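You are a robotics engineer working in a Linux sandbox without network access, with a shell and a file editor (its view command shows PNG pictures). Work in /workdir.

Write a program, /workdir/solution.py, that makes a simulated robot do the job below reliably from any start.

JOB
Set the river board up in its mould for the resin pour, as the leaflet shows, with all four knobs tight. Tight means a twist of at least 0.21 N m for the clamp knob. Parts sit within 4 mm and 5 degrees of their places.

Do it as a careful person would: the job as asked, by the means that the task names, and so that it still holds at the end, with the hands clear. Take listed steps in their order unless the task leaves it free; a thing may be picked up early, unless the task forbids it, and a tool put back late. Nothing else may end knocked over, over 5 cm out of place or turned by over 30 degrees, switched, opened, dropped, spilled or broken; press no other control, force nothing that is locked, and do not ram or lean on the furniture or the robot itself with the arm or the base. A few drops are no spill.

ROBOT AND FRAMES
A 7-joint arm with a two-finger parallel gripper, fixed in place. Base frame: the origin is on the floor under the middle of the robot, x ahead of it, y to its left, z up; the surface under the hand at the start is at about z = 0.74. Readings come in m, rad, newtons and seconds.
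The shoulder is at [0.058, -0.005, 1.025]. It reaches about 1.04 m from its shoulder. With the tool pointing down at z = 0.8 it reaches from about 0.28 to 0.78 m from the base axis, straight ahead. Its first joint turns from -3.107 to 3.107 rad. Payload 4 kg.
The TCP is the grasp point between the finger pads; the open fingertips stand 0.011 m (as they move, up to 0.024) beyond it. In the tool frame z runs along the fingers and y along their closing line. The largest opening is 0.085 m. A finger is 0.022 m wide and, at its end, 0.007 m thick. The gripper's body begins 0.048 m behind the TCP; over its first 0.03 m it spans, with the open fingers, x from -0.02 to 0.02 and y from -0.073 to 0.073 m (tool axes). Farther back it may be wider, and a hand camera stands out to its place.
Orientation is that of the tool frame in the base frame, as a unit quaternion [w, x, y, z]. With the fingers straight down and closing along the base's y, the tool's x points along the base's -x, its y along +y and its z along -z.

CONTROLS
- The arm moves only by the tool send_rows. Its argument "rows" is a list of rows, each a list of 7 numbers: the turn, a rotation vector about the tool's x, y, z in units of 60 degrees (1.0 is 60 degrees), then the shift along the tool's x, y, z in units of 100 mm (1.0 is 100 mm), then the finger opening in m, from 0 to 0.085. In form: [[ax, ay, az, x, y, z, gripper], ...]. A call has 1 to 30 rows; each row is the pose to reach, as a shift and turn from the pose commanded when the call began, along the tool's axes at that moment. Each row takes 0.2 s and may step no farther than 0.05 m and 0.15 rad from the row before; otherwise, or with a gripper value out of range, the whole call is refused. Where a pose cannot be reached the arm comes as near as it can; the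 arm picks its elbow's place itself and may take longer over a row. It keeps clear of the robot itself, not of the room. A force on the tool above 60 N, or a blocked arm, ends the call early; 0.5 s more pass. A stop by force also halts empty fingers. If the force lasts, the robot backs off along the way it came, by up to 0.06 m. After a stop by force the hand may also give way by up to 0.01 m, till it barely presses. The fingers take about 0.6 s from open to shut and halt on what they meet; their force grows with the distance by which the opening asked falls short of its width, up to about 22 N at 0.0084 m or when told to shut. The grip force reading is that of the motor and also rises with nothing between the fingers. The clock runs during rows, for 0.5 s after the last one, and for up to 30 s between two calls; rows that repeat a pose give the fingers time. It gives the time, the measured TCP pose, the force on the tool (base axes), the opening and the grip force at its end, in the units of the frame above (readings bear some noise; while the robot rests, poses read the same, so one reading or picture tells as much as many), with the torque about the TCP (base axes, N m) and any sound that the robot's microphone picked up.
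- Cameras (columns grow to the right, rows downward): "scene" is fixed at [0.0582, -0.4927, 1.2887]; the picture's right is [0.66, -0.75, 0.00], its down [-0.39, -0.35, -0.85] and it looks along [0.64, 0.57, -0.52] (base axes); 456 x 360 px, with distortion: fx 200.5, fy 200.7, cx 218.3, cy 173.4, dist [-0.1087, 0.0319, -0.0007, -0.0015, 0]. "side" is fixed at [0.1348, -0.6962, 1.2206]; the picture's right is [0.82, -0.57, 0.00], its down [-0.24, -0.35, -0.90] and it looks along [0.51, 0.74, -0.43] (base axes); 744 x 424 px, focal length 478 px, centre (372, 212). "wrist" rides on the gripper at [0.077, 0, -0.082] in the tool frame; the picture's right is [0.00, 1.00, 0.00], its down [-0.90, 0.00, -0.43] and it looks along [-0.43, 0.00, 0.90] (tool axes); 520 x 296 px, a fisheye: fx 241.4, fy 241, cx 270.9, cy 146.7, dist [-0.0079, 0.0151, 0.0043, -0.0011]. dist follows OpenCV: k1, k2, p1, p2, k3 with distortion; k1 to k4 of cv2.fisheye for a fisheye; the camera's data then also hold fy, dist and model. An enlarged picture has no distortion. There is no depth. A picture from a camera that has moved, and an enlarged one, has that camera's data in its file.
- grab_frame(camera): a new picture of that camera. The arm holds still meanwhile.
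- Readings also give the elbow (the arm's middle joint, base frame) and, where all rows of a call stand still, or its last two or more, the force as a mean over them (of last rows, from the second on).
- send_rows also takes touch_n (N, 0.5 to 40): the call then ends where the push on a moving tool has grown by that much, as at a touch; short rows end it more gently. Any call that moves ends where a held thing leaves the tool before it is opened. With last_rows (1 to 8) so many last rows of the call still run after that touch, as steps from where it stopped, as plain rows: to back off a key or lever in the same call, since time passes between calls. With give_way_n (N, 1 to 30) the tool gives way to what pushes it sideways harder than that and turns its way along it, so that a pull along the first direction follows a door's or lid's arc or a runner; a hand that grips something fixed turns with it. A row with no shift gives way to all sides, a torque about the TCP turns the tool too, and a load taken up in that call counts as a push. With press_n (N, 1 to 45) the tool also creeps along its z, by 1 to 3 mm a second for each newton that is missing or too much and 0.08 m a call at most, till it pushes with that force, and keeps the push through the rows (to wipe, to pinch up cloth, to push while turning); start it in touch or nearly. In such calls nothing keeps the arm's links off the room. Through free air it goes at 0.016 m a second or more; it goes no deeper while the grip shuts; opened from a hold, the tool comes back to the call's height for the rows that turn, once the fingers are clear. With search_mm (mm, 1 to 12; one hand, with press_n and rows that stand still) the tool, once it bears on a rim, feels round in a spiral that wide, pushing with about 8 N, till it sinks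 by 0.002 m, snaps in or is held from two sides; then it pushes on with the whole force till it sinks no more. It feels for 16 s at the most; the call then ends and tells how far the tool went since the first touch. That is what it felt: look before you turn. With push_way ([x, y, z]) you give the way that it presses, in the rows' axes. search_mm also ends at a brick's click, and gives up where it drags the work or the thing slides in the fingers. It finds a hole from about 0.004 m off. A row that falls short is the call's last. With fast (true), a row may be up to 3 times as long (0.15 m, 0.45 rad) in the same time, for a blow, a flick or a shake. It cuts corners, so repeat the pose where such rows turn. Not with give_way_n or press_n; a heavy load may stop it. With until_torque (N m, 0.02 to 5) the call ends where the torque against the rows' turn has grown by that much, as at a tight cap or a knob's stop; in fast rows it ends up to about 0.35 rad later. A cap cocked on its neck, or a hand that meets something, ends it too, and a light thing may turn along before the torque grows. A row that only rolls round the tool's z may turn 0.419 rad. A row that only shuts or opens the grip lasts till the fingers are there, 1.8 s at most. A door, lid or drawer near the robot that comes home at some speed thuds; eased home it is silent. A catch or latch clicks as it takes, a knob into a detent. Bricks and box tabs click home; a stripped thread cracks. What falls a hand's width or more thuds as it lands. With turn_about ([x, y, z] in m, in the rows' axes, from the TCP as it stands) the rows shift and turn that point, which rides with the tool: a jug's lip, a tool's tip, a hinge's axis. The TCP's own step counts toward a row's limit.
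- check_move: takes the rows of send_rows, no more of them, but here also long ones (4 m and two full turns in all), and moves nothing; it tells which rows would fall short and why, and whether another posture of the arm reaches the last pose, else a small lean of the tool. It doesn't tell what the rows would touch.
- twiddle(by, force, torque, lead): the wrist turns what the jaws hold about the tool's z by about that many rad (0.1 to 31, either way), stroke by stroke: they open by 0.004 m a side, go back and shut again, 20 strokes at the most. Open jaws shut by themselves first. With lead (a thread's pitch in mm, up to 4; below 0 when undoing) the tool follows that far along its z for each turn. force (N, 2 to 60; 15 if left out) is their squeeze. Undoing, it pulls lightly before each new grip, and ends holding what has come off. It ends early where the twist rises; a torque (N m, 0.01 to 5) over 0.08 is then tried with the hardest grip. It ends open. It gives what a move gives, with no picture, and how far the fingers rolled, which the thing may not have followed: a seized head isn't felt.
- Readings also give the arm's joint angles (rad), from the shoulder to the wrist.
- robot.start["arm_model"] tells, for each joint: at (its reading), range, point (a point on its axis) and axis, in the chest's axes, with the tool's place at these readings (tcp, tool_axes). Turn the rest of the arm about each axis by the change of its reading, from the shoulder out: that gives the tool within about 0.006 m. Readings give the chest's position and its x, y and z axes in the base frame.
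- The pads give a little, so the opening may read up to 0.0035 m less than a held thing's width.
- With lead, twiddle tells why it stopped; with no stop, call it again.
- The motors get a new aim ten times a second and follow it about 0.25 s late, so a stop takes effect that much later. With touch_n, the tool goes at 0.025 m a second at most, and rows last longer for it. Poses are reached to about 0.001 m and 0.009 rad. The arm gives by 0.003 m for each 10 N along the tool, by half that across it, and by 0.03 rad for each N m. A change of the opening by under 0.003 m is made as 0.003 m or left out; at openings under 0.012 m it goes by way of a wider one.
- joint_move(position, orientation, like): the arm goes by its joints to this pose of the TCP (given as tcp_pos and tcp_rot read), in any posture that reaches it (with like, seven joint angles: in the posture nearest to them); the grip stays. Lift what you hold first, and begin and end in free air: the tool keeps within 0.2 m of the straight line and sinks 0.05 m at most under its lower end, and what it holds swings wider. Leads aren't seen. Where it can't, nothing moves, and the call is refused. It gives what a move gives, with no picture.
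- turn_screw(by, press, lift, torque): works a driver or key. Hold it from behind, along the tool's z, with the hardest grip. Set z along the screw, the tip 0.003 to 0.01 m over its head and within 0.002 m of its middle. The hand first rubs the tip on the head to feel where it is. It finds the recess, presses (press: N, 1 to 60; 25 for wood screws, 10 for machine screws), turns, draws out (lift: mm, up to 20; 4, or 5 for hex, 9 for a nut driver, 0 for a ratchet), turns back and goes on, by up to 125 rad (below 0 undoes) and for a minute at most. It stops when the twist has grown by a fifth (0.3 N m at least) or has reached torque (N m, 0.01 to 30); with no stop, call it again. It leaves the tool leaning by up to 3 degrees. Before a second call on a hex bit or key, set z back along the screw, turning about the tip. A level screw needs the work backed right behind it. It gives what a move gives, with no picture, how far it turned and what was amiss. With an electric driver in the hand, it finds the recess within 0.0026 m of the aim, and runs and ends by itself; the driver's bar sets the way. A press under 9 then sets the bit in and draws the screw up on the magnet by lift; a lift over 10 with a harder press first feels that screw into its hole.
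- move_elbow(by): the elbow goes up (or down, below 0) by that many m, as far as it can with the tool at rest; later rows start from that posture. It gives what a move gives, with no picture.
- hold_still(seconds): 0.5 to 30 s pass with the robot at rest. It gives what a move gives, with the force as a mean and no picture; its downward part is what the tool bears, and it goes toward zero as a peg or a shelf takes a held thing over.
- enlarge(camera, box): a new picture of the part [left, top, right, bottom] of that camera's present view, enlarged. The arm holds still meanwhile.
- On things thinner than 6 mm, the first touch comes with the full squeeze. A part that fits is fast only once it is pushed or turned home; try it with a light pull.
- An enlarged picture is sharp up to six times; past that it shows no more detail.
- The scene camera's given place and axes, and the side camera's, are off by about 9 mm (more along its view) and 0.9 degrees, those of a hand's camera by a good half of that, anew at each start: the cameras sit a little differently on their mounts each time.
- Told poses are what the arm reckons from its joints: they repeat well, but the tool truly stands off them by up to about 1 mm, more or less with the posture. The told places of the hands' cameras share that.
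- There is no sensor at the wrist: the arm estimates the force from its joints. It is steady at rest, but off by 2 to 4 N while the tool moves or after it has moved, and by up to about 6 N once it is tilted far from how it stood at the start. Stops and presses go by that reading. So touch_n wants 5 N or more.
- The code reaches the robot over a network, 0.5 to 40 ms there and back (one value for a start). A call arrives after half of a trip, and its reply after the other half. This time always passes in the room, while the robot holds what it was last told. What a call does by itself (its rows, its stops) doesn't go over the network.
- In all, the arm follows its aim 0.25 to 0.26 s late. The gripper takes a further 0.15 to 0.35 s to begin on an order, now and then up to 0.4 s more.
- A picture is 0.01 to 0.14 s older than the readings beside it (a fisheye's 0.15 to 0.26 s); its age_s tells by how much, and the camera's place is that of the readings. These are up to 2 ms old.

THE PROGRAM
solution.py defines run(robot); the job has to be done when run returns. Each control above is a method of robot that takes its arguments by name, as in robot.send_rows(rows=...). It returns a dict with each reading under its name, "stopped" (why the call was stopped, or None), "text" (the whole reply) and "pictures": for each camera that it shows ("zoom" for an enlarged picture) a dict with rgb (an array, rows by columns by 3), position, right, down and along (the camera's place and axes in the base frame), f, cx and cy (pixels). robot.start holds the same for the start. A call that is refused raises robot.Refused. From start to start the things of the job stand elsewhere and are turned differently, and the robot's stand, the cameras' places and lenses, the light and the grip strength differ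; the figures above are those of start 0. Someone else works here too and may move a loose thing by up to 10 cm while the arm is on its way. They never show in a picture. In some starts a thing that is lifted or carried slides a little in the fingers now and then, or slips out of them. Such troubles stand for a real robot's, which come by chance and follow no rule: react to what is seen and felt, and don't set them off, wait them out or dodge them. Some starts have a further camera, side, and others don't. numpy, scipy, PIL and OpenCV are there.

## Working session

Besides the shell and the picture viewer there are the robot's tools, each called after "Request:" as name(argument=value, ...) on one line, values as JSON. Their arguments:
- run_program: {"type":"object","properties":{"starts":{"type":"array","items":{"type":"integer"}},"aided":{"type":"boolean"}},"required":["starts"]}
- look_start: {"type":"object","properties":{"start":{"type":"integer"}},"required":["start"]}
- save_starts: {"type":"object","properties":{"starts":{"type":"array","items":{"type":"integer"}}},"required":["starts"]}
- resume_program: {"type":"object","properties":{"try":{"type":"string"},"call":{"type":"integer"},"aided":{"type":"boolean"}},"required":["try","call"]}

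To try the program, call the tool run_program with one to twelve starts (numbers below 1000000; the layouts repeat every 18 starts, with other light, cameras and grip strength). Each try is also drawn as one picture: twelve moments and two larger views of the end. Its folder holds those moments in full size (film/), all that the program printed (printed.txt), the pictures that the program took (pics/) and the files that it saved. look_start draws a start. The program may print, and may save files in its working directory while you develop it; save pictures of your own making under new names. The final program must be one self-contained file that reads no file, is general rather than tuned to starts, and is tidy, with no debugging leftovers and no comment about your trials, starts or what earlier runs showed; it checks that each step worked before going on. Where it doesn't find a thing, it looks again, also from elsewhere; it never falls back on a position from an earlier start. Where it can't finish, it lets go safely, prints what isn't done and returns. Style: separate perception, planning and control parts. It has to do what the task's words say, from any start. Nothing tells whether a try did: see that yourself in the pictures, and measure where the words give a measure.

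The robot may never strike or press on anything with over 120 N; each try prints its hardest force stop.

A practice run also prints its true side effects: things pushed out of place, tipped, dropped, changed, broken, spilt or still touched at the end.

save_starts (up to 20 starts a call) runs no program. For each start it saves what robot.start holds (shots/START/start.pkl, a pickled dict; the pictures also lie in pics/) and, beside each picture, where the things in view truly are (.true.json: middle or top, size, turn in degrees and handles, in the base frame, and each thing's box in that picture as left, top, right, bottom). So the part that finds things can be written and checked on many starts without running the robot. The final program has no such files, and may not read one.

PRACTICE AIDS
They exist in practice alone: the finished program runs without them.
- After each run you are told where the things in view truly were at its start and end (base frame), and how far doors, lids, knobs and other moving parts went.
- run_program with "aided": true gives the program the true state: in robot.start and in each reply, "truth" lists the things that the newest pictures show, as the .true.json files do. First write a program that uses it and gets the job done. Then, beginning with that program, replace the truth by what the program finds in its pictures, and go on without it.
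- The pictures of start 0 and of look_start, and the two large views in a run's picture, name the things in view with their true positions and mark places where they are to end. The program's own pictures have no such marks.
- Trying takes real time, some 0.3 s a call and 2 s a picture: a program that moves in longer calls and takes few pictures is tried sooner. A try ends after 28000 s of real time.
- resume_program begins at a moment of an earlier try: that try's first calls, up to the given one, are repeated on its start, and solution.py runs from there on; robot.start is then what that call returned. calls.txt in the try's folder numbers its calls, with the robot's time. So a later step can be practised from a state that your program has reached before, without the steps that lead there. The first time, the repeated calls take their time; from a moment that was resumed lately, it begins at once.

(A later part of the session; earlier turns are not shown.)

```bash
cd /workdir && grep -v '^ *[0-9]* *[0-9.]* *\. ' runs/036_start3022/log.txt | grep -v 'look_at_mould\|release\|moved\|guides\|in_hand\|lower' | sed 's/  */ /g' | cut -c1-190 | head -90
```

```text
 289 0.0 > fill [slot key[-48. -3.]] 
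 295 510.4 < find_at slot key[-48. -3.] -> key(575.4 280.0 774.4 | 1.6 -0.0 -0.0)q0.25
 301 516.3 < find_at slot key[-48. -3.] -> key(577.9 276.8 774.5 | -0.1 0.0 1.9)q0.28
 307 524.0 < find_at slot key[-48. -3.] -> key(576.9 277.5 774.7 | -1.3 0.3 -0.1)q0.18
 307 524.0 < search key -> [key(581.3 280.1 797.1 | -0.6 0.1 -0.0)q0.58] 8.7s
 307 524.0 audit slot dark slab[ 0. -47.] -> dark slab(533.0 227.2 769.7 | -89.1 -0.1 -0.0)q0.19
 307 524.0 audit slot key[0. 3.] -> key(583.8 227.4 775.0 | 0.1 0.6 -0.5)q0.24
 307 524.0 < search dark slab -> [dark slab(534.8 230.6 801.7 | -89.0 -0.2 -23.6)q0.68] 43.8s
 307 524.0 AUDIT lost [slot dark slab[ 0. -47.]] won [] base base(580.1 230.2 760.0 | -90.0 0.0 0.0)q0.82
 307 524.0 ! fill the key doesn't sit fast in its place
 307 524.0 > recover [] 
 313 559.4 > clear_away [dark slab(534.8 230.6 801.7 | -89.0 -0.2 -23.6)q0.68] 
 313 559.4 > inspect [dark slab(534.8 230.6 801.7 | -89.0 -0.2 -23.6)q0.68 0] 
 319 564.8 < search key -> [key(566.2 228.7 774.8 | 175.6 0.0 0.0)q0.60] 5.8s
 319 564.8 review [v316 v319] dark slab(534.6 230.5 801.9 | -89.1 -0.2 -23.6)q0.71 gone [key(578.6 228.3 774.9 | 0.5 0.0 -0.0)q0.32] 7.5s
 319 564.8 < staging dark slab(534.6 230.5 801.9 | -89.1 -0.2 -23.6)q0.71 -> transfer[pickup[(-19.9 2.5 15.3 | 180.0 -15.0 180.0) w49.7 b16 o71.7 c2.40] goal(520.0 560.0 758.0 | -150.0 0.0 0
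 319 564.8 > pick [dark slab(534.6 230.5 801.9 | -89.1 -0.2 -23.6)q0.71 pickup[(-19.9 2.5 15.3 | 180.0 -15.0 180.0) w49.7 b16 o71.7 c2.40] [v316 v319]] 
 326 583.1 > pull [0.0757] 
 327 587.5 > set_down [(520.0 560.0 758.0 | -150.0 0.0 0.0) 0.0597] 
 335 600.5 > inspect [dark slab(521.1 560.9 759.2 | -150.0 -0.0 -0.5)q0.75] 
 341 605.1 review [v338 v341] dark slab(520.8 560.9 758.3 | -150.3 0.0 -0.0)q0.70 gone [] 0.4s
 347 611.3 > clear_away [key(581.2 279.7 796.4 | 0.2 0.0 -0.0)q0.56] 
 347 611.3 > inspect [key(581.2 279.7 796.4 | 0.2 0.0 -0.0)q0.56 0] 
 353 617.0 < search key -> [] 7.6s
 353 617.0 review [v350 v353] key(578.3 276.7 774.8 | -0.4 -0.0 -0.0)q0.03 gone [key(578.3 276.7 774.8 | -0.4 -0.0 -0.0)q0.03] 8.2s
 353 617.0 > clear_away [key(566.4 228.7 775.7 | 175.7 -0.0 -0.0)q0.64] 
 353 617.0 > inspect [key(566.4 228.7 775.7 | 175.7 -0.0 -0.0)q0.64 0] 
 359 629.7 review [v356 v359] key(566.3 228.5 775.1 | 175.7 -0.0 0.0)q0.66 gone [] 0.4s
 359 629.7 < staging key(566.3 228.5 775.1 | 175.7 -0.0 0.0)q0.66 -> transfer[pickup[(-0.0 0.0 19.3 | 180.0 0.0 180.0) w15.1 b20 o37.1 c0.00] goal(520.0 -340.0 755.0 | 150.0 0.0 0.0) o25.1 c
 359 629.7 > pick [key(566.3 228.5 775.1 | 175.7 -0.0 0.0)q0.66 pickup[(-0.0 0.0 19.3 | 180.0 0.0 180.0) w15.1 b20 o37.1 c0.00] [v356 v359]] 
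 366 639.1 > pull [0.0450] 
 367 642.0 > set_down [(520.0 -340.0 755.0 | 150.0 0.0 0.0) 0.0251] 
 375 654.6 > inspect [key(520.3 -340.8 755.3 | 150.0 -0.3 -0.3)q0.72] 
 381 659.1 review [v378 v381] key(520.9 -341.1 755.4 | 151.0 -0.0 0.1)q0.76 gone [] 0.3s
 387 666.8 > fill [slot dark slab[ 0. -47.]] 
 387 666.8 > inspect [dark slab(520.8 560.9 758.3 | -150.3 0.0 -0.0)q0.70 0] 
 393 674.3 review [v390 v393] dark slab(520.6 561.0 758.2 | -150.3 0.0 -0.0)q0.69 gone [] 0.4s
 393 674.3 < transfer dark slab(520.6 561.0 758.2 | -150.3 0.0 -0.0)q0.69 -> transfer[pickup[(24.0 4.5 15.0 | 180.0 0.0 180.0) w53.8 b15 o75.8 c1.07] goal(552.0 229.9 770.0 | -89.6 0.0 0.0) 
 393 674.3 > pick [dark slab(520.6 561.0 758.2 | -150.3 0.0 -0.0)q0.69 pickup[(24.0 4.5 15.0 | 180.0 0.0 180.0) w53.8 b15 o75.8 c1.07] [v390 v393]] 
 401 684.7 > insert [slot dark slab[ 0. -47.] transfer[pickup[(24.0 4.5 15.0 | 180.0 0.0 180.0) w53.8 b15 o75.8 c1.07] goal(552.0 229.9 770.0 | -89.6 0.0 0.0) o59.8 c1.68]] 
 409 698.0 > push_home [slot dark slab[ 0. -47.] dark slab(551.4 229.0 771.4 | -89.5 0.1 -0.2)q0.69] 
 423 716.5 < find_at slot dark slab[ 0. -47.] -> dark slab(532.0 229.1 771.0 | -90.0 -0.0 0.1)q0.74
 423 716.5 > fill [slot key[0. 3.]] 
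 423 716.5 > inspect [key(520.9 -341.1 755.4 | 151.0 -0.0 0.1)q0.76 0] 
 429 725.2 review [v426 v429] key(520.9 -341.1 754.9 | 150.9 0.0 0.0)q0.73 gone [] 0.3s
 429 725.2 < transfer key(520.9 -341.1 754.9 | 150.9 0.0 0.0)q0.73 -> transfer[pickup[(-0.0 0.0 19.3 | 180.0 0.0 180.0) w15.1 b20 o37.1 c0.00] goal(582.7 228.9 775.0 | 179.7 0.0 -0.0) o25.1 
 429 725.2 > pick [key(520.9 -341.1 754.9 | 150.9 0.0 0.0)q0.73 pickup[(-0.0 0.0 19.3 | 180.0 0.0 180.0) w15.1 b20 o37.1 c0.00] [v426 v429]] 
 437 735.5 > insert [slot key[0. 3.] transfer[pickup[(-0.0 0.0 19.3 | 180.0 0.0 180.0) w15.1 b20 o37.1 c0.00] goal(582.7 228.9 775.0 | 179.7 0.0 -0.0) o25.1 c0.00]] 
 451 754.7 < find_at slot key[0. 3.] -> key(582.2 228.0 774.6 | 0.3 -0.8 -0.4)q0.58
 451 754.7 > fill [slot key[-48. -3.]] 
 451 754.7 > inspect [key(477.8 -77.7 763.8 | 9.1 0.0 -0.0)q0.70 0] 
 457 761.5 review [v454 v457] key(477.7 -77.7 762.9 | 8.8 -0.0 -0.2)q0.72 gone [] 1.3s
 457 761.5 < transfer key(477.7 -77.7 762.9 | 8.8 -0.0 -0.2)q0.72 -> transfer[pickup[(0.0 0.0 19.3 | 0.0 0.0 180.0) w15.1 b20 o37.1 c0.04] goal(576.8 276.4 775.0 | 0.1 0.0 0.0) o25.1 c0.04] 
 457 761.5 > pick [key(477.7 -77.7 762.9 | 8.8 -0.0 -0.2)q0.72 pickup[(0.0 0.0 19.3 | 0.0 0.0 180.0) w15.1 b20 o37.1 c0.04] [v454 v457]] 
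 465 772.3 > insert [slot key[-48. -3.] transfer[pickup[(0.0 0.0 19.3 | 0.0 0.0 180.0) w15.1 b20 o37.1 c0.04] goal(576.8 276.4 775.0 | 0.1 0.0 0.0) o25.1 c0.04]] 
 479 789.8 < find_at slot key[-48. -3.] -> key(578.1 277.1 774.1 | 1.1 0.1 1.1)q0.72
```

```bash
cd /workdir && cat src/1_geometry.py src/2_models.py
```

```text
"""Sets the river board up in its mould, as the leaflet shows, and tightens the four knobs.

The parts of this file:
  geometry    poses and solid shapes
  models      the kit, the place of each part in the mould, and the robot's hand
  perception  finds the shapes in the hand camera's pictures and measures their poses
  planning    postures, grasps and clear paths
  control     moves of the arm, picking and placing
  job         the leaflet's steps, each checked before the next
"""
import collections
import contextlib
import functools
import itertools
from dataclasses import dataclass, replace

import cv2
import numpy as np
from scipy import fft, ndimage, spatial
from scipy.spatial.transform import Rotation

# ======================================================================================
# Geometry
# ======================================================================================

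MM = 0.001
DEG = np.pi / 180
X, Y, Z = np.eye(3)
ANY_COLOUR = (0, 0, 0), (99, 99, 99)


def unit(v):
    return v / np.maximum(np.linalg.norm(v, axis=-1, keepdims=True), 1e-12)


def pose(turn=None, position=(0, 0, 0)):
    frame = np.eye(4)
    if turn is not None:
        frame[:3, :3] = turn
    frame[:3, 3] = position
    return frame


def shift(position):
    return pose(position=position)


def spin(rotation_vector, position=(0, 0, 0)):
    return pose(cv2.Rodrigues(np.array(rotation_vector, float))[0], position)


def frame_of(axes, position):
    """The pose with these x, y and z axes, which may be rounded."""
    return pose(Rotation.from_matrix(np.transpose(axes)).as_matrix(), position)


def rotation_vector(frame):
    return Rotation.from_matrix(frame[:3, :3]).as_rotvec()


def inverse(frame):
    return pose(frame[:3, :3].T, -frame[:3, :3].T @ frame[:3, 3])


def carry(frame, points):
    return points @ frame[:3, :3].T + frame[:3, 3]


def nudge(frame, step, axes=np.eye(3)):
    """The frame shifted by step[:3] and turned about its own origin by step[3:], along these axes."""
    return pose(spin(axes @ step[3:])[:3, :3] @ frame[:3, :3], frame[:3, 3] + axes @ step[:3])


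def apart(a, b):
    """Distance and angle between two poses."""
    return np.linalg.norm(a[:3, 3] - b[:3, 3]), np.linalg.norm(rotation_vector(inverse(a) @ b))


def blend(a, b, share):
    step = inverse(a) @ b
    return a @ spin(rotation_vector(step) * share, step[:3, 3] * share)


def align(source, target):
    """The shortest turn that takes one direction to another."""
    axis = np.cross(source, target)
    if np.linalg.norm(axis) < 1e-9:
        axis = np.cross(source, Y if abs(source[0]) > 0.9 else X)
    return spin(unit(axis) * np.arccos(np.clip(source @ target, -1, 1)))


def levelled(frame):
    """The pose with its z axis turned straight up or down, whichever is nearer."""
    return pose(align(frame[:3, 2], np.copysign(1, frame[2, 2]) * Z)[:3, :3] @ frame[:3, :3], frame[:3, 3])


def rectangle(length, width):
    return np.array([(-1, -1), (1, -1), (1, 1), (-1, 1)]) * (length / 2, width / 2)


def circle(diameter, centre=(0, 0), sides=32):
    angles = np.arange(sides) * 2 * np.pi / sides
    return np.c_[np.cos(angles), np.sin(angles)] * diameter / 2 + centre


def spread(start, end, spacing):
    """Evenly spaced points between two points, without the ends."""
    count = max(1, round(np.linalg.norm(end - start) / spacing))
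    return start + np.outer((np.arange(count) + 0.5) / count, end - start)


class Solid:
    """A counter-clockwise outline drawn out along z. Levels (inset, z), from the bottom up, give
    its height, steps and bevels. The measures are given in mm and kept in m."""

    def __init__(self, outline, levels):
        self.outline = np.array(outline, float) * MM
        self.insets, self.heights = np.array(levels, float).T * MM
        self.sides = np.roll(self.outline, -1, 0) - self.outline
        self.outward = unit(self.sides[:, ::-1] * (1, -1))
        low = np.r_[self.outline.min(0), self.heights[0]]
        high = np.r_[self.outline.max(0), self.heights[-1]]
        self.middle, self.half = (low + high) / 2, (high - low) / 2

    def ring(self, level):
        before = np.roll(self.outward, 1, 0)
        mitre = (before + self.outward) / (1 + (before * self.outward).sum(1, keepdims=True))
        return np.c_[self.outline - self.insets[level] * mitre, np.full(len(mitre), self.heights[level])]

    def outline_distance(self, points):
        rel = points[:, None, :2] - self.outline
        along = np.clip((rel * self.sides).sum(2) / (self.sides ** 2).sum(1), 0, 1)
        gap = np.sqrt(((rel - along[..., None] * self.sides) ** 2).sum(2).min(1))
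        spans = (rel[..., 1] < 0) != (np.roll(rel[..., 1], -1, 1) < 0)
        crossings = spans & ((rel * self.outward).sum(2) * self.sides[:, 1] < 0)
        return np.where(crossings.sum(1) % 2, -gap, gap)

    def distance(self, points, reach):
        """Signed distance of points from the solid; only a lower bound where it exceeds reach."""
        excess = np.abs(points - self.middle) - self.half
        distance = excess.max(1)
        near = distance < reach
        if near.any():
            across = self.outline_distance(points[near]) + np.interp(points[near, 2], self.heights, self.insets)
            along = excess[near, 2]
            distance[near] = np.where((across > 0) & (along > 0), np.hypot(across, along), np.maximum(across, along))
        return distance

    def blocks(self, eye, points):
        """Which of the points the solid hides from the eye."""
        rays = points - eye
        rays[np.abs(rays) < 1e-9] = 1e-9
        bounds = (self.middle + np.array([[-1], [1]]) * self.half - eye)[:, None] / rays
        enter = np.maximum(bounds.min(0).max(1), 0)
        leave = np.minimum(bounds.max(0).min(1), 1)
        hidden = (leave - enter) * np.linalg.norm(rays, axis=1) > MM
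        if hidden.any():
            shares = np.linspace(enter[hidden], leave[hidden], 9)[1:-1]
            depth = self.distance((eye + shares[..., None] * rays[hidden]).reshape(-1, 3), 0)
            hidden[hidden] = depth.reshape(shares.shape).min(0) < -0.3 * MM
        return hidden

    def normals(self):
        """The face normals, side by side, of the bottom, of each band between two levels and of the top."""
        bands = [unit(np.c_[self.outward * rise, np.full(len(self.outward), step)])
                 for step, rise in zip(np.diff(self.insets), np.diff(self.heights))]
        return [np.tile(-Z, (len(self.outline), 1)), *bands, np.tile(Z, (len(self.outline), 1))]

    def edges(self):
        """The convex edges: both ends and the normals of the two faces that meet there."""
        normals = self.normals()
        for level in range(len(self.heights)):
            ring, below, above = self.ring(level), normals[level], normals[level + 1]
            if above[0, 2] > below[0, 2]:
                yield from zip(ring, np.roll(ring, -1, 0), below, above)
            if level and abs(below[0, 2]) < 0.1:
                for edge in zip(self.ring(level - 1), ring, np.roll(below, 1, 0), below):
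                    if np.cross(edge[2], edge[3])[2] > 0:
                        yield edge

    def faces(self, spacing):
        """Points all over the surface, with their normals."""
        normals, last = self.normals(), len(self.heights) - 1
        for level in range(last):
            low, high = self.ring(level), self.ring(level + 1)
            for i, normal in enumerate(normals[level + 1]):
                j = (i + 1) % len(low)
                for start, end in zip(spread(low[i], high[i], spacing), spread(low[j], high[j], spacing)):
                    yield from ((point, normal) for point in spread(start, end, spacing))
        xs, ys = (spread(self.middle[[i]] - self.half[i], self.middle[[i]] + self.half[i], spacing) for i in (0, 1))
        grid = np.array(list(itertools.product(xs[:, 0], ys[:, 0])))
        for level, normal in ((0, -Z), (last, Z)):
            inside = grid[self.outline_distance(grid) < -self.insets[level] - MM]
            yield from ((np.r_[point, self.heights[level]], normal) for point in inside)


def block(x, y, z):
    """A box, given by its range along each axis in mm."""
    return Solid(rectangle(x[1] - x[0], y[1] - y[0]) + (np.mean(x), np.mean(y)), [(0, z[0]), (0, z[1])])


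def prism(outline, height, bevel=0):
    top = height / 2
    if not bevel:
        return Solid(outline, [(0, -top), (0, top)])
    return Solid(outline, [(bevel, -top), (0, bevel - top), (0, top - bevel), (bevel, top)])


class Shape:
    """Solids of one colour or of a colour each, and round marks (diameter, x, y, z in mm) such as
    holes on their top or bottom faces."""

    def __init__(self, solids, colours=ANY_COLOUR, marks=(), spacing=3):
        colours = np.broadcast_to(np.float32(colours), (len(solids), 2, 3))
        self.solids, self.colour = solids, colours[0]
        edges = [(*edge, colour) for solid, colour in zip(solids, colours) for edge in solid.edges()]
        for diameter, x, y, z in marks:
            rim = np.c_[circle(diameter, (x, y), 24), np.full(24, z)] * MM
            edges += [(a, b, np.sign(z) * Z, np.sign(z) * Z, ANY_COLOUR) for a, b in zip(rim, np.roll(rim, -1, 0))]
        samples = np.array([(point, unit(end - start), first, second, *colour)
                            for start, end, first, second, colour in edges
                            for point in spread(start, end, spacing * MM)])
        self.edge_points, self.edge_ways = samples[:, 0], samples[:, 1]
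        self.edge_faces, self.edge_colours = samples[:, 2:4], samples[:, 4:]
        self.is_mark = (samples[:, 2] == samples[:, 3]).all(1)
        self.is_sharp = ((samples[:, 2] * samples[:, 3]).sum(1) < 0.6) | self.is_mark
        faces = np.array([(*face, *colour) for solid, colour in zip(solids, colours)
                          for face in solid.faces(1.5 * spacing * MM)])
        self.face_points, self.face_normals, self.face_colours = faces[:, 0], faces[:, 1], faces[:, 2:]
        self.corners = np.vstack([solid.ring(level) for solid in solids for level in range(len(solid.heights))])
        self.cloud = np.vstack([self.face_points, self.edge_points[~self.is_mark], self.corners])
        self.size = np.ptp(self.corners, axis=0)
        self.radius = np.linalg.norm(self.corners, axis=1).max()


@dataclass(eq=False)
class Body:
    """A shape at a pose."""
    shape: Shape
    pose: np.ndarray

    @property
    def position(self):
        return self.pose[:3, 3]

    def moved(self, frame):
        return replace(self, pose=frame @ self.pose)

    def cloud(self):
        return carry(self.pose, self.shape.cloud)

    def corners(self):
        return carry(self.pose, self.shape.corners)

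    @property
    def bottom(self):
        return self.corners()[:, 2].min()

    @property
    def top(self):
        return self.corners()[:, 2].max()

    def distance(self, points, reach):
        local = carry(inverse(self.pose), points)
        return np.min([solid.distance(local, reach) for solid in self.shape.solids], axis=0)

    def blocks(self, eye, points):
        back = inverse(self.pose)
        eye, points = carry(back, eye), carry(back, points)
        return np.any([solid.blocks(eye, points) for solid in self.shape.solids], axis=0)


# ======================================================================================
# Models (measures in mm)
# ======================================================================================

# Colours: the middle and the spread of log(red / green), log(blue / green) and log(brightness).
WHITE = (0.0, -0.02, 5.40), (0.09, 0.09, 0.45)
GREY = (-0.01, 0.02, 4.75), (0.07, 0.08, 0.45)
STEEL = (0.0, 0.01, 5.00), (0.08, 0.09, 0.80)
BLACK = (0.0, 0.0, 3.80), (0.11, 0.11, 0.65)
BRASS = (0.22, -0.75, 4.20), (0.14, 0.27, 0.90)
BLUE = (-0.38, 0.33, 4.40), (0.21, 0.17, 0.90)
DARK_WOOD = (0.22, -0.14, 4.20), (0.13, 0.10, 0.65)
PALE_WOOD = (0.21, -0.36, 4.95), (0.10, 0.14, 0.65)
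RED = (0.60, -0.12, 4.35), (0.23, 0.14, 0.80)
YELLOW = (0.20, -1.03, 4.80), (0.20, 0.33, 0.95)

TOLD_MOUNT = spin(90 * DEG * Z, (0.0769, 0, -0.0812)) @ spin(-25.5 * DEG * X)
MAX_OPENING = 0.085

FINGER_PAD = Shape([Solid([(-11, -37.5), (11, -37.5), (11, -5), (10.3, -2.5), (8.5, -0.7), (6, 0), (-6, 0),
                           (-8.5, -0.7), (-10.3, -2.5), (-11, -5)], [(0, -6.5), (0, 0)])], spacing=1.5)
FINGER_BACK = Shape([block((-8, 8), (6.5, 13), (-38, -7)), block((-14, 14), (2, 20), (-60, -38)),
                     block((-14, 14), (20, 35), (-60, -42))], spacing=20)
PALM = Shape([block((-20, 20), (-42, 42), (-100, -48)), block((-20, 20), (-75, 75), (-100, -55))], spacing=20)
WRIST = Shape([block((-56, -30), (-18, 18), (-122, -80)), block((30, 99), (-25, 25), (-122, -81)),
               block((30, 78), (-46, 46), (-168, -133)), Solid(circle(84, sides=12), [(0, -350), (0, -94)])],
              spacing=20)
COLUMN = Shape([Solid(circle(150, sides=12), [(0, -300), (0, 60)])], spacing=12)     # the robot, about its shoulder


def fingertip(opening):
    """How far the fingertips stand beyond the TCP: the fingers swing on links of 57 mm."""
    return np.sqrt(0.0572 ** 2 - (opening / 2 - 0.005) ** 2) - 0.0328


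def gripper(opening):
    """The gripper's bodies in the tool frame: two pads, two finger backs and the palm."""
    fingers = [spin(turn * Z) @ shift((0, opening / 2, fingertip(opening))) for turn in (0, np.pi)]
    return ([Body(FINGER_PAD, finger @ spin(90 * DEG * X)) for finger in fingers]
            + [Body(FINGER_BACK, finger) for finger in fingers] + [Body(PALM, np.eye(4))])


def hand(opening):
    return gripper(opening) + [Body(WRIST, np.eye(4))]


@dataclass(eq=False)
class Kind:
    """A kind of thing. Its length runs along x, and z points up when it stands as in the mould."""
    name: str
    shape: Shape
    count: int = 1
    same: tuple = (np.eye(4),)       # the turns that leave it as it was
    rests: tuple = (Z,)              # the directions that may point up when it lies about
    holds: tuple = (0,)              # where along x it can be gripped
    is_round: bool = False


HALF_TURN = {name: spin(np.pi * axis) for name, axis in zip("xyz", (X, Y, Z))}
ANY_WAY_ROUND = (np.eye(4), *HALF_TURN.values())
ROUND = tuple(spin(angle * DEG * Z) for angle in range(0, 360, 15))

STUDS = [(x, y) for y in (79, -79) for x in (95, -95)]
NOTCHES = (-48, 0, 48)
PALE_NOTCH_FLOORS, DARK_NOTCH_FLOORS = (28, 22, 18.8), (21.5, 27.5, 30.7)
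SLAB_BACK = 22.4
THREAD_PITCH, THREAD_LENGTH = 1.25, 8.5


def slab(colour, side, bank, floors):
    """A slab whose straight edge lies on that side of x. Its bank (x, width) and the floors of
    its dovetail notches are measured from that edge."""
    xs, widths = np.array(bank, float).T
    outline = [(124, 0), (-124, 0)] + [point for point in bank if min(abs(point[0] - x) for x in NOTCHES) > 12]
    for x, floor in zip(NOTCHES, floors):
        left, right = np.interp((x - 10.5, x + 10.5), xs, widths)
        at = next(i for i, point in enumerate(outline) if i > 1 and point[0] > x)
        outline[at:at] = [(x - 13 + (left - floor) / 8, left), (x - 13, floor),
                          (x + 13, floor), (x + 13 - (right - floor) / 8, right)]
    outline = [(x, side * (SLAB_BACK - width)) for x, width in outline][::side]
    rings = [(diameter, x, 0, 10) for diameter in (25.2, 28.6) for x in (-95, 95)]
    return Shape([prism(outline, 20)], colour, rings)


def holes(diameter, pitch, height):
    return [(diameter, x * pitch / 2, 0, z * height / 2) for x in (-1, 1) for z in (-1, 1)]


ALONG = (0, 20, -20, 40, -40, 60, -60)
BASE = Kind("base", Shape([block((-165, 165), (-100, 100), (-20, 0))]
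                          + [Solid(circle(8, stud, 16), [(0, 0), (0, 70), (1, 71)]) for stud in STUDS],
                          WHITE, spacing=4), same=(np.eye(4), HALF_TURN["z"]))
TRAYS = [Kind("tray", Shape([prism(rectangle(330, width), 8)], GREY, spacing=4), same=ANY_WAY_ROUND)
         for width in (270, 260)]
LEAFLET = Kind("leaflet", Shape([prism(rectangle(420, 297), 4)], WHITE, spacing=6),
               rests=(np.array([0, np.cos(30 * DEG), np.sin(30 * DEG)]),))
LONG_WALL = Kind("long wall", Shape([prism([
    (-150, -9), (150, -9), (150, 9), (137.4, 9), (137.4, 4), (124.6, 4), (124.6, 9),
    (-124.6, 9), (-124.6, 4), (-137.4, 4), (-137.4, 9), (-150, 9)], 40)], BLUE, holes(9, 190, 40)),
    2, (np.eye(4), HALF_TURN["y"]), (Z, Y, -Y), ALONG)
SHORT_WALL = Kind("short wall", Shape([prism(rectangle(148.8, 12), 40, 1)], BLUE), 2, ANY_WAY_ROUND, (Z, Y), ALONG)
PALE_SLAB = Kind("pale slab", slab(PALE_WOOD, 1, [
    (-124, 49.4), (-117, 50.4), (-100, 53.8), (-86, 54.2), (-74, 54.8), (-66, 53.8), (-58, 51.6), (-37.5, 47.8),
    (-24, 44), (-10.5, 42.4), (10.5, 40.7), (20, 41.2), (30, 40.9), (37.5, 41.7), (58, 42.5), (76, 43.9),
    (93, 42.1), (109, 43.1), (124, 43.1)], PALE_NOTCH_FLOORS), rests=(Z, -Z, -Y, Y), holds=(24, -24))
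DARK_SLAB = Kind("dark slab", slab(DARK_WOOD, -1, [
    (-124, 44.6), (-117, 43.8), (-107, 42), (-91, 41), (-82, 39.2), (-75, 38.4), (-66, 39.4), (-59, 39.7),
    (-37.5, 42.9), (-30, 44.9), (-20, 46.5), (-10.5, 49.7), (10, 52.3), (25, 53.8), (32, 53.2), (37.5, 52.2),
    (58.5, 50.6), (67, 49), (76, 48), (88, 48.4), (101, 47.2), (111, 48.1), (118, 48.5), (124, 47.7)],
    DARK_NOTCH_FLOORS), rests=(Z, -Z, Y, -Y), holds=(24, -24))
KEY = Kind("key", Shape([prism([(-44, -12.2), (0, -6), (44, -12.2), (44, 12.2), (0, 6), (-44, 12.2)], 30, 0.8)],
                        RED, spacing=2), 3, ANY_WAY_ROUND, (Z, Y), (0, 15, -15, 30, -30))
PAD = Kind("pad", Shape([prism(circle(23.7), 19.7)], YELLOW, spacing=2), 4,
           ROUND + tuple(turn @ HALF_TURN["x"] for turn in ROUND), (Z, X), is_round=True)
BAR = Kind("bar", Shape([prism(rectangle(191.4, 21.4), 15.6)], STEEL, holes(10, 158, 15.6)),
           2, ANY_WAY_ROUND, (Z, Y), ALONG[:5])
KNOB = Kind("knob", Shape([prism(circle(29.1), 14), Solid(circle(16), [(0, -13), (0, -7)])], (BLACK, BRASS),
                          [(10, 0, 0, 7), (8, 0, 0, -13)], spacing=2), 4, ROUND, (Z, X, -Z), is_round=True)
KIT = (LONG_WALL, PALE_SLAB, DARK_SLAB, BAR, SHORT_WALL, KEY, PAD, KNOB)


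@dataclass(eq=False)
class Slot:
    """A part's place in the mould's frame."""
    kind: Kind
    pose: np.ndarray
    entry: float                     # how far above where it is set down the part meets what guides it
    guides: tuple                    # the kinds of part that guide its ends
    stroke: np.ndarray               # how far it is pushed or screwed after it has been set down


def slot_at(kind, x, y, z, yaw, entry, guides=(), stroke=0 * Z):
    return Slot(kind, spin(yaw * DEG * Z, np.array([x, y, z]) * MM), entry * MM, guides, stroke * MM)


SLABS = (PALE_SLAB, DARK_SLAB)
STEPS = {
    "long walls": [slot_at(LONG_WALL, 0, 79, 20, 180, 71), slot_at(LONG_WALL, 0, -79, 20, 0, 71)],
    "short walls": [slot_at(SHORT_WALL, x, 0, 20, 90, 40, (LONG_WALL,)) for x in (131, -131)],
    "slabs": [slot_at(kind, 0, side * 47.2, 10, 0, 40, (SHORT_WALL,), side * 19 * Y)
              for kind, side in zip(SLABS, (1, -1))],
    "keys": [slot_at(KEY, NOTCHES[i], (DARK_NOTCH_FLOORS[i] - PALE_NOTCH_FLOORS[i]) / 2, 15, 90, 20, SLABS)
             for i in (1, 0, 2)],
    "pads": [slot_at(PAD, x, y, 30, 0, 20, SLABS) for y in (47.2, -47.2) for x in (95, -95)],
    "bars": [slot_at(BAR, x, 0, 48, 90, 31, (LONG_WALL,)) for x in (95, -95)],
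    "knobs": [slot_at(KNOB, x, y, 69, 0, 6.5, (LONG_WALL,), -THREAD_LENGTH * Z) for x, y in STUDS],
}
```

```bash
cd /workdir && cat src/5_planning.py
```

```text
# ======================================================================================
# Planning
# ======================================================================================

DOWN = HALF_TURN["x"]            # the tool pointing down, with its camera ahead
STANDOFF = 0.05                  # how far the hand stays back from a grasp before and after it
MOST_LEAN = 61 * DEG             # how far the tool may lean where it sets a thing down on the table


class Kinematics:
    """The arm's postures with the elbow up, which leave the third joint at zero."""

    def __init__(self, start):
        model = start["arm_model"]
        chest = frame_of(start["chest axes"], start["chest position"])
        self.readings, self.limits = np.array(model["at"]), np.array(model["range"])
        self.axes = unit(np.array(model["axis"]) @ chest[:3, :3].T)
        self.points = carry(chest, np.array(model["point"]))
        self.tool = chest @ frame_of(model["tool_axes"], model["tcp"])
        self.shoulder, elbow, wrist = self.points[1::2]
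        self.wrist = carry(inverse(self.tool), wrist)
        self.reach = np.linalg.norm(elbow - self.shoulder) + np.linalg.norm(wrist - elbow) - 8 * MM

    def forward(self, joints):
        """The tool's pose, and each joint's axis and a point on it."""
        frame, axes, points = np.eye(4), np.empty((7, 3)), np.empty((7, 3))
        for i, turn in enumerate(joints - self.readings):
            axes[i], points[i] = frame[:3, :3] @ self.axes[i], carry(frame, self.points[i])
            step = spin(self.axes[i] * turn)
            step[:3, 3] = self.points[i] - step[:3, :3] @ self.points[i]
            frame = frame @ step
        return frame @ self.tool, axes, points

    def stretch(self, tool):
        """The vector from the shoulder to the wrist."""
        return carry(tool, self.wrist) - self.shoulder

    def within_reach(self, tool):
        """The pose, drawn in towards the robot as far as the arm needs."""
        out = self.stretch(tool)
        excess = np.hypot(*out[:2]) - np.sqrt(max(self.reach ** 2 - out[2] ** 2, 0.01))
        return shift(-max(excess, 0) * unit(out * (1, 1, 0))) @ tool

    def lean_to_reach(self, tool):
        """The turn about the TCP that brings the wrist within reach."""
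        inward = (self.within_reach(tool) - tool)[:3, 3]
        return spin(np.cross(Z, inward) / np.linalg.norm(self.wrist))

    def rest(self, tool):
        """A pose high over the table in the direction of the given one, with all joints far from their limits."""
        bearing = np.arctan2(*(tool[:3, 3] - self.shoulder)[1::-1])
        return spin(bearing * Z, self.shoulder * (1, 1, 0)) @ shift((0.45, 0, TABLE_HEIGHT + 0.38)) @ DOWN

    def solve(self, tool):
        """The joint angles that come nearest to a pose, and by how much they miss it."""
        out, free = self.stretch(tool), [0, 1, 3, 4, 5]
        bend = 2 * np.arccos(min(np.linalg.norm(out) / self.reach, 0.99))
        lean = np.arccos(unit(out)[2]) - 0.42 * bend
        joints = np.array([np.arctan2(out[1], out[0]), lean, 0, bend, 0, np.pi - lean - bend, 0])
        for _ in range(15):
            frame, axes, points = self.forward(joints)
            miss = np.r_[tool[:3, 3] - frame[:3, 3], 0.3 * (tool[:3, 2] - frame[:3, 2])]
            if np.linalg.norm(miss) < 0.3 * MM:
                break
            rates = np.c_[np.cross(axes, frame[:3, 3] - points), 0.3 * np.cross(axes, frame[:3, 2])][free]
            step = np.linalg.solve(rates @ rates.T + 1e-5 * np.eye(5), rates @ miss)
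            joints[free] += step * min(1, 0.5 / np.abs(step).max())
        joints[6] = rotation_vector(inverse(frame) @ tool) @ (axes[6] @ frame[:3, :3])
        return joints, np.linalg.norm(miss)

    def posture(self, tool):
        """The joint angles for a pose, or None where they would come near a limit."""
        if np.linalg.norm(self.stretch(tool)) > self.reach:
            return None
        joints, miss = self.solve(tool)
        room = np.minimum(joints - self.limits[:, 0], self.limits[:, 1] - joints)
        return joints if miss < MM and room.min() > 0.06 and room[6] > 0.3 and joints[5] > 0.25 else None


class Obstacles:
    """Bodies to keep clear of, on the table's top."""

    def __init__(self, bodies, table):
        self.clouds = [body.cloud() for body in bodies]
        self.lows, self.highs = (np.array([end(cloud, 0) for cloud in self.clouds]) for end in (np.min, np.max))
        self.table = table

    def clearance(self, bodies, frame, enough):
        """How far bodies that ride on a frame stay from the obstacles, up to enough."""
        gap = enough
        for body in bodies:
            body = body.moved(frame)
            corners = body.corners()
            gap = min(gap, corners[:, 2].min() - self.table)
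            low, high = corners.min(0) - max(gap, 0), corners.max(0) + max(gap, 0)
            for i in np.flatnonzero(((self.lows < high) & (self.highs > low)).all(1)):
                near = self.clouds[i][((self.clouds[i] > low) & (self.clouds[i] < high)).all(1)]
                gap = body.distance(near, max(gap, 0)).min(initial=gap)
        return gap

    def top_near(self, body, margin):
        """The height of the highest obstacle that a body would pass if it went straight up or down."""
        outline = cv2.minAreaRect(body.corners()[:, :2].astype(np.float32))
        frame = inverse(spin(outline[2] * DEG * Z, (*outline[0], 0)))
        points = carry(frame, np.vstack(self.clouds))
        return points[(np.abs(points[:, :2]) < np.divide(outline[1], 2) + margin).all(1), 2].max(initial=self.table)


@dataclass(eq=False)
class Grasp:
    """The tool's pose in a held thing's frame, the thing's width there and how deep it sits."""
    tool: np.ndarray
    width: float
    bite: float
    cost: float


@functools.cache
def grasps(kind):
    """All the ways to hold a thing of a kind."""
    found = []
    closings = [turn[:3, 1] for turn in ROUND] if kind.is_round else [Y, -Y, Z, -Z]
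    for closing, hold, angle in itertools.product(closings, kind.holds, range(0, 360, 15)):
        way = spin(angle * DEG * closing)[:3, :3] @ (Z if kind.is_round else X)
        frame = frame_of([np.cross(closing, way), closing, way], hold * MM * X)
        points = carry(inverse(frame), kind.shape.cloud)
        for depth in np.array([5, 0, -5, -7.5]) * MM:
            between = points[(np.abs(points[:, 0]) < 11 * MM) & (points[:, 2] < depth)]
            bite = depth - between[np.abs(between[:, 0]) < 3 * MM, 2].min(initial=depth)
            if 6.5 * MM < bite < 45 * MM:
                low, high = between[:, 1].min(), between[:, 1].max()
                tool = frame @ shift((0, (low + high) / 2, depth - fingertip(high - low)))
                off_middle = abs(hold) / (10 if kind is KEY and abs(closing[1]) > 0.5 else 50)
                shallow = max(0, 18 - bite / MM)
                found.append(Grasp(tool, high - low, bite, off_middle + shallow * (0.1 + 0.2 * off_middle)))
    return found


@dataclass(eq=False)
class Pickup:
    """A grasp with the tool's pose (in the thing's frame) and the opening at which the fingers close."""
    grasp: Grasp
    tool: np.ndarray
    opening: float
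    cost: float


@dataclass(eq=False)
class Transfer:
    """A pickup, the pose to bring the thing to (its slot, if final), and the opening at which to leave it there."""
    pickup: Pickup
    goal: np.ndarray
    opening: float
    cost: float
    is_final: bool = False


@dataclass(eq=False)
class Drag:
    """The pose of the shut fingers on top of a thing, and how far they slide it from there."""
    tool: np.ndarray
    stroke: np.ndarray


def lean_of(tool):
    return np.arccos(np.clip(-tool[2, 2], -1, 1))


def heading_of(thing):
    return spin(np.arctan2(thing.pose[1, 0], thing.pose[0, 0]) * Z)


def upward(thing):
    """Which of its own axes a thing has up, by the first name that its symmetry allows."""
    if thing.kind.is_round and abs(thing.pose[2, 2]) < 0.7:
        return X
    axes = (Z, X, -X, Y, -Y, -Z)
    up = max(axes, key=lambda axis: thing.pose[2, :3] @ axis)
    return next(axis for axis in axes if any(turn[:3, :3] @ up @ axis > 0.9 for turn in thing.kind.same))


def next_rests(up):
    """The directions that a quarter turn in the hand should bring up, on the way to z up."""
    return (Z,) if up[2] > 0.9 or abs(up[0]) > 0.9 else (X, -X)


class Planner:
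    """Chooses grasps, places, viewpoints and routes among the things of the scene."""

    def __init__(self, start, scene):
        self.arm, self.scene = Kinematics(start), scene
        self.column = Body(COLUMN, shift(self.arm.shoulder))

    def obstacles(self, without=None, extra=()):
        """The things of the scene. The fingertips may graze a tray, so these count as a little lower."""
        bodies = [thing.moved(shift(-1.5 * MM * Z * (thing.kind in TRAYS))) for thing in self.scene.things(without)]
        return Obstacles([*bodies, *extra, self.column], self.scene.sight.table)

    def route(self, start, roll, end, bodies, obstacles):
        """Poses that lead from start to end (the last joint now at roll), as low as is safe; or None."""
        first, last = self.arm.solve(start)[0], self.arm.solve(end)[0]
        first[6] += 2 * np.pi * np.round((roll - first[6]) / (2 * np.pi))
        count = int(max(apart(start, end)[0] / 0.02, np.abs(last - first).max() / 0.06)) + 4
        shares = np.linspace(0, 1, count + 1)[1:-1]
        frames = [self.arm.forward(first + share * (last - first))[0] for share in shares]
        for frame, share in zip(frames, shares):
            frame[2, 3] = start[2, 3] + share * (end[2, 3] - start[2, 3])
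        gaps = [max(obstacles.clearance(bodies, frame, 0.02), 0) - 2 * MM for frame in (start, end)]
        needs = [min(0.02, *(gap + 0.1 * apart(frame, other)[0] for gap, other in zip(gaps, (start, end))))
                 for frame in frames]
        most_bend = max(self.arm.limits[5, 1], first[5]) + 0.02
        for rise, pull in ((0, 0), (2, 0), (4, 0), (7, 0), (10, 0), (5, 8), (10, 8), (15, 0), (15, 10), (25, 15)):
            path = [self.arm.within_reach(shift(bulge * (rise * Z - pull * unit(frame[:3, 3] * (1, 1, 0)))) @ frame)
                    for frame, bulge in zip(frames, 0.01 * np.sqrt(np.sin(np.pi * shares)))]
            if (all(obstacles.clearance(bodies, frame, need) >= need for frame, need in zip(path, needs))
                    and all(self.arm.solve(frame)[0][5] < most_bend for frame in path[::3])):
                return path + [end]
        return None

    def detour(self, start, roll, end, bodies, obstacles):
        """Like route, but by way of a pose behind the end, or of one high up."""
        behind = [shift(rise * Z) @ end @ shift(-back * Z) for back in (0.06, 0.12) for rise in (0, 0.1, 0.2)]
        aloft = [shift(rise * Z) @ self.arm.rest(spin(turn * DEG * Z) @ end)
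                 for turn in (0, 25, -25, 50, -50) for rise in (0, 0.1)]
        for via in behind + aloft:
            joints = self.arm.posture(via)
            if joints is not None and obstacles.clearance(bodies, via, 0.02) >= 0.02:
                last = self.route(via, joints[6], end, bodies, obstacles)
                first = last and self.route(start, roll, via, bodies, obstacles)
                if first:
                    return first + last
        return None

    def viewpoints(self, target, distance, sides, heading, slant, bodies):
        """Poses, shifted sideways by each of sides, from which the camera sees a target; or None.
        The tool is turned by about heading and leans outwards by about slant (degrees)."""
        out, obstacles = unit((target - self.arm.shoulder) * (1, 1, 0)), self.obstacles()
        options = itertools.product((12, 0, 24, 36, -12), (0, 45, -45, 90, -90, 135, -135), (0, 0.05, 0.1))
        for lean, yaw, extra in sorted(options, key=lambda o: abs(o[0] - slant) + abs(o[1] - heading) / 3 + 400 * o[2]):
            turn = spin(lean * DEG * np.cross(out, Z)) @ spin((np.arctan2(out[1], out[0]) + yaw * DEG) * Z) @ DOWN
            eye = target - (distance + extra) * (turn @ spin(-12 * DEG * Y))[:3, 2]
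            tools = [shift(eye) @ turn @ shift(side * Y - TOLD_MOUNT[:3, 3]) for side in sides]
            hidden = any(thing.blocks(eye, target[None])[0] for thing in self.scene.fixtures if thing.kind is LEAFLET)
            if not hidden and all(self.arm.posture(tool) is not None and obstacles.clearance(bodies, tool, 0.02) >= 0.02
                                  for tool in tools):
                return tools
        return None

    def has_reach(self, tool, rise):
        """Whether the arm is long enough for a pose, and to rise and to back off from it."""
        ends = (tool, shift(rise * Z) @ tool, tool @ shift(-STANDOFF * Z))
        return max(np.linalg.norm(self.arm.stretch(end)) for end in ends) < self.arm.reach

    def strain(self, tool, rise):
        """How awkward a pose is from which the hand must also rise and back off; None if it can't be had."""
        joints = self.arm.posture(tool) if self.has_reach(tool, rise) else None
        if joints is None or self.arm.posture(tool @ shift(-STANDOFF * Z)) is None:
            return None
        return 0.6 * (joints[6] / 2.7) ** 4 + 0.1 * joints[4] ** 2 + max(0.6 - joints[5], 0)

    @staticmethod
    def room(tool, width, gaps, obstacles):
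        """The opening that keeps the hand clearest on its way to or from a grasp, and the cost of a tight fit."""
        best, opening = 0.7 * MM, None
        for gap in gaps:
            trial = min(width + 2 * gap * MM, MAX_OPENING)
            clear = 5 * MM
            for back in (fingertip(trial) - fingertip(width), 0.015, 0.03, STANDOFF):
                if clear > best:
                    clear = obstacles.clearance(hand(trial), tool @ shift(-back * Z), clear)
            if clear > best + 0.2 * MM:
                best, opening = clear, trial
        return opening, 0.12 * (5 - best / MM) ** 2

    def pickups(self, thing, ups, lean, obstacles):
        """Ways to take a thing that let it be set down with one of ups up and the tool leaning by no
        more than lean. The plainest come first. Out of reach, the hand may come at it askew."""
        options = []
        for grasp in grasps(thing.kind):
            leans = [np.arccos(np.clip(-grasp.tool[:3, 2] @ up, -1, 1)) for up in ups
                     if abs(grasp.tool[:3, 1] @ up) < 0.1]
            if min(leans, default=np.pi) > lean + DEG or abs(thing.pose[2, :3] @ grasp.tool[:3, 1]) > 0.65:
                continue
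            middle = shift((fingertip(grasp.width) - grasp.bite / 2) * Z)
            for roll in (0,) if thing.kind.is_round else sorted(range(-30, 31, 3), key=abs):
                tool = grasp.tool @ middle @ spin(roll * DEG * X) @ inverse(middle)
                slant = lean_of(thing.pose @ tool)
                if slant < 66 * DEG and self.has_reach(thing.pose @ tool, 0.025):
                    options.append((grasp.cost + 3 * min(leans) + slant + slant ** 2 + abs(roll) / 5, grasp, tool))
                    break
        for cost, grasp, tool in sorted(options, key=lambda option: option[0]):
            strain = self.strain(thing.pose @ tool, 0.025)
            if strain is not None:
                opening, tight = self.room(thing.pose @ tool, grasp.width, (11, 7, 4.5, 2.5), obstacles)
                if opening:
                    yield Pickup(grasp, tool, opening, cost + strain + tight), cost

    def putdown(self, tool, width, lean, rise, obstacles):
        """The opening at which to let go with the tool at that pose (None if it can't be), and the cost."""
        strain = self.strain(tool, rise) if lean_of(tool) < lean + DEG else None
        if strain is None:
            return None, 0
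        opening, tight = self.room(tool, width, (5, 3, 2), obstacles)
        return opening, strain + tight

    def allows(self, tool, width):
        """Whether the arm can take a pose, and the hand finds room there."""
        joints, _ = self.arm.solve(tool)
        return (0.15 < joints[5] < 1.95 and np.linalg.norm(self.arm.stretch(tool)) < self.arm.reach + 4 * MM
                and self.obstacles().clearance(hand(width), tool, 0) > -1.5 * MM)

    def transfer(self, thing, goals, lean, rise):
        """The best way to bring a thing to one of the goals in one grasp, or None."""
        here, there = self.obstacles(), self.obstacles(thing, [Body(thing.shape, goals[0])])
        ups = np.unique(np.round([goal[2, :3] for goal in goals], 3), axis=0)
        known, best = {}, None
        for count, (pickup, least) in enumerate(self.pickups(thing, ups, lean, here)):
            if best and (least > best.cost - 0.3 or count > 40):
                break
            for goal in goals:
                tool = goal @ pickup.grasp.tool
                key = tuple(np.round(tool + 1e-6, 3).flat)
                if key not in known:
                    known[key] = self.putdown(tool, pickup.grasp.width, lean, rise, there)
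                opening, cost = known[key]
                if opening and (best is None or pickup.cost + cost < best.cost):
                    best = Transfer(pickup, goal, opening, pickup.cost + cost, is_final=True)
        return best

    def free_spots(self, thing, up):
        """Poses with that direction up on flat, free places that the arm reaches well, the best first."""
        frame = resting(thing.kind, up, 0)
        xs, ys = np.meshgrid(np.arange(0.2, 0.8, 0.02), np.arange(-0.7, 0.7, 0.02))
        spots = np.c_[xs.ravel(), ys.ravel(), np.full(xs.size, self.scene.sight.table + 4 * MM)]
        rim = np.array([cv2.pointPolygonTest(self.scene.sight.top, spot[:2].tolist(), True) for spot in spots])
        edge = np.min([rim - 0.03] + [np.abs(tray.shape.solids[0].outline_distance(carry(inverse(tray.pose), spots)))
                                      for tray in self.scene.fixtures if tray.kind in TRAYS], axis=0)
        others = np.vstack([other.cloud()[::9, :2] for other in self.scene.things()
                            if other is not thing and other.kind not in TRAYS])
        free = spatial.cKDTree(others).query(spots[:, :2])[0]
        size = np.linalg.norm(carry(frame, thing.shape.corners)[:, :2], axis=1).max()
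        radius = np.linalg.norm((spots - self.arm.shoulder)[:, :2], axis=1)
        merit = (np.minimum(free - size, 0.09) + 3 * np.minimum(edge - size, 0.015) + np.minimum(rim, 0.12) / 2
                 - 1.5 * (radius - 0.5) ** 2 - 0.05 * np.linalg.norm(spots - thing.position, axis=1))
        merit[(rim < 0.05) | (free < 0.02) | (edge < 0.01)] = -np.inf
        for _ in range(12):
            spot = spots[np.argmax(merit)]
            if merit.max() > -np.inf:
                merit[np.linalg.norm(spots - spot, axis=1) < 0.05] = -np.inf
                for yaw in range(0, 360, 30):
                    place = shift(spot * (1, 1, 0)) @ spin(yaw * DEG * Z) @ frame
                    levels = self.scene.sight.levels_under(Body(thing.shape, place), self.scene.things(thing))
                    if len(levels) == 1 and levels[0] < self.scene.sight.table + 0.01:
                        yield shift(levels[0] * Z) @ place

    def spare_place(self, thing, tool, width):
        """A free place for a thing that is held with the tool at that pose in its frame, and the opening."""
        up = max((X, -X, Y, -Y, Z, -Z), key=lambda axis: thing.pose[2, :3] @ axis)
        for place in self.free_spots(thing, up):
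            tips = min(pad.moved(place @ tool).bottom for pad in gripper(width)[:2])
            place = shift(max(Body(thing.shape, place).bottom + 4 * MM - tips, 0) * Z) @ place
            there = self.obstacles(extra=[Body(thing.shape, place)])
            opening, cost = self.putdown(place @ tool, width, MOST_LEAN, 0.04, there)
            if opening and cost < 1.5:
                return place, opening
        return None

    def staging(self, thing, ups):
        """A way to set a thing down at a free place with one of ups up, from where it can be taken further."""
        for up in ups:
            ways = self.pickups(thing, [up], MOST_LEAN, self.obstacles())
            pickups = [pickup for pickup, _ in itertools.islice(ways, 8)]
            options = []
            for place in self.free_spots(thing, up) if pickups else ():
                staged = Thing(thing.shape, place, thing.kind)
                there = self.obstacles(thing, [staged])
                for pickup in sorted(pickups, key=lambda pickup: pickup.cost):
                    opening, cost = self.putdown(place @ pickup.grasp.tool, pickup.grasp.width, MOST_LEAN, 0.04, there)
                    if opening:
                        onward = next(self.pickups(staged, next_rests(up), MOST_LEAN * (up[2] < 0.9), there), None)
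                        if onward:
                            options.append(Transfer(pickup, place, opening, pickup.cost + cost + onward[0].cost))
                        break
                if len(options) > 5:
                    break
            if options:
                return min(options, key=lambda option: option.cost)
        return None

    def touches(self, thing, obstacles):
        """The poses in which the shut fingers rest on top of a thing, from its middle outwards."""
        cloud, heading = thing.cloud(), heading_of(thing)
        holds = sorted({0, *thing.kind.holds}, key=abs)
        for along, aside, yaw in itertools.product(holds, (0, 4, -4), (0, 90, 180, 270)):
            spot = carry(shift(thing.position) @ heading, np.array([along, aside, 0]) * MM)
            spot[2] = cloud[np.linalg.norm((cloud - spot)[:, :2], axis=1) < 9 * MM, 2].max(initial=0)
            lean = self.arm.lean_to_reach(shift(spot + (fingertip(0) + STANDOFF) * Z) @ DOWN)
            tool = shift(spot) @ lean @ heading @ spin(yaw * DEG * Z) @ DOWN @ shift(-fingertip(0) * Z)
            if self.arm.posture(tool) is not None and all(
                    obstacles.clearance(hand(0), shift(rise * Z) @ tool, MM) >= MM for rise in (0, 0.02, STANDOFF)):
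                yield tool

    def drag(self, thing, ups):
        """A slide that takes a hemmed-in thing to where it can be gripped, or at least elsewhere; or None."""
        around, lift = self.obstacles(thing), 2 * MM * Z
        slack = around.clearance([thing], shift(lift), 0) - 1.5 * MM
        tools = list(itertools.islice(self.touches(thing, around), 4))

        def is_clear(tool, stroke):
            return (around.clearance([thing], shift(stroke + lift), 0) > slack
                    and around.clearance(hand(0), shift(stroke) @ tool, MM) > 0
                    and self.arm.posture(shift(stroke) @ tool) is not None
                    and cv2.pointPolygonTest(self.scene.sight.top, (thing.position + stroke)[:2].tolist(), True) > 0.03)

        def cost(drag):
            moved, length = thing.moved(shift(drag.stroke)), np.linalg.norm(drag.stroke)
            onward = next(self.pickups(moved, ups, MOST_LEAN, self.obstacles(thing, [moved])), None)
            return onward[0].cost + 10 * length if onward else 50 - length

        options = []
        for turn in range(0, 360, 45) if tools and not thing.is_on_end else ():
            strokes = np.outer(np.arange(1, 13) * 0.01, (heading_of(thing) @ spin(turn * DEG * Z))[:3, 0])
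            runs = [[Drag(tool, stroke) for stroke in itertools.takewhile(functools.partial(is_clear, tool), strokes)]
                    for tool in tools]
            options += max(runs, key=len)[::-3]
        return min(options, key=cost, default=None)
```

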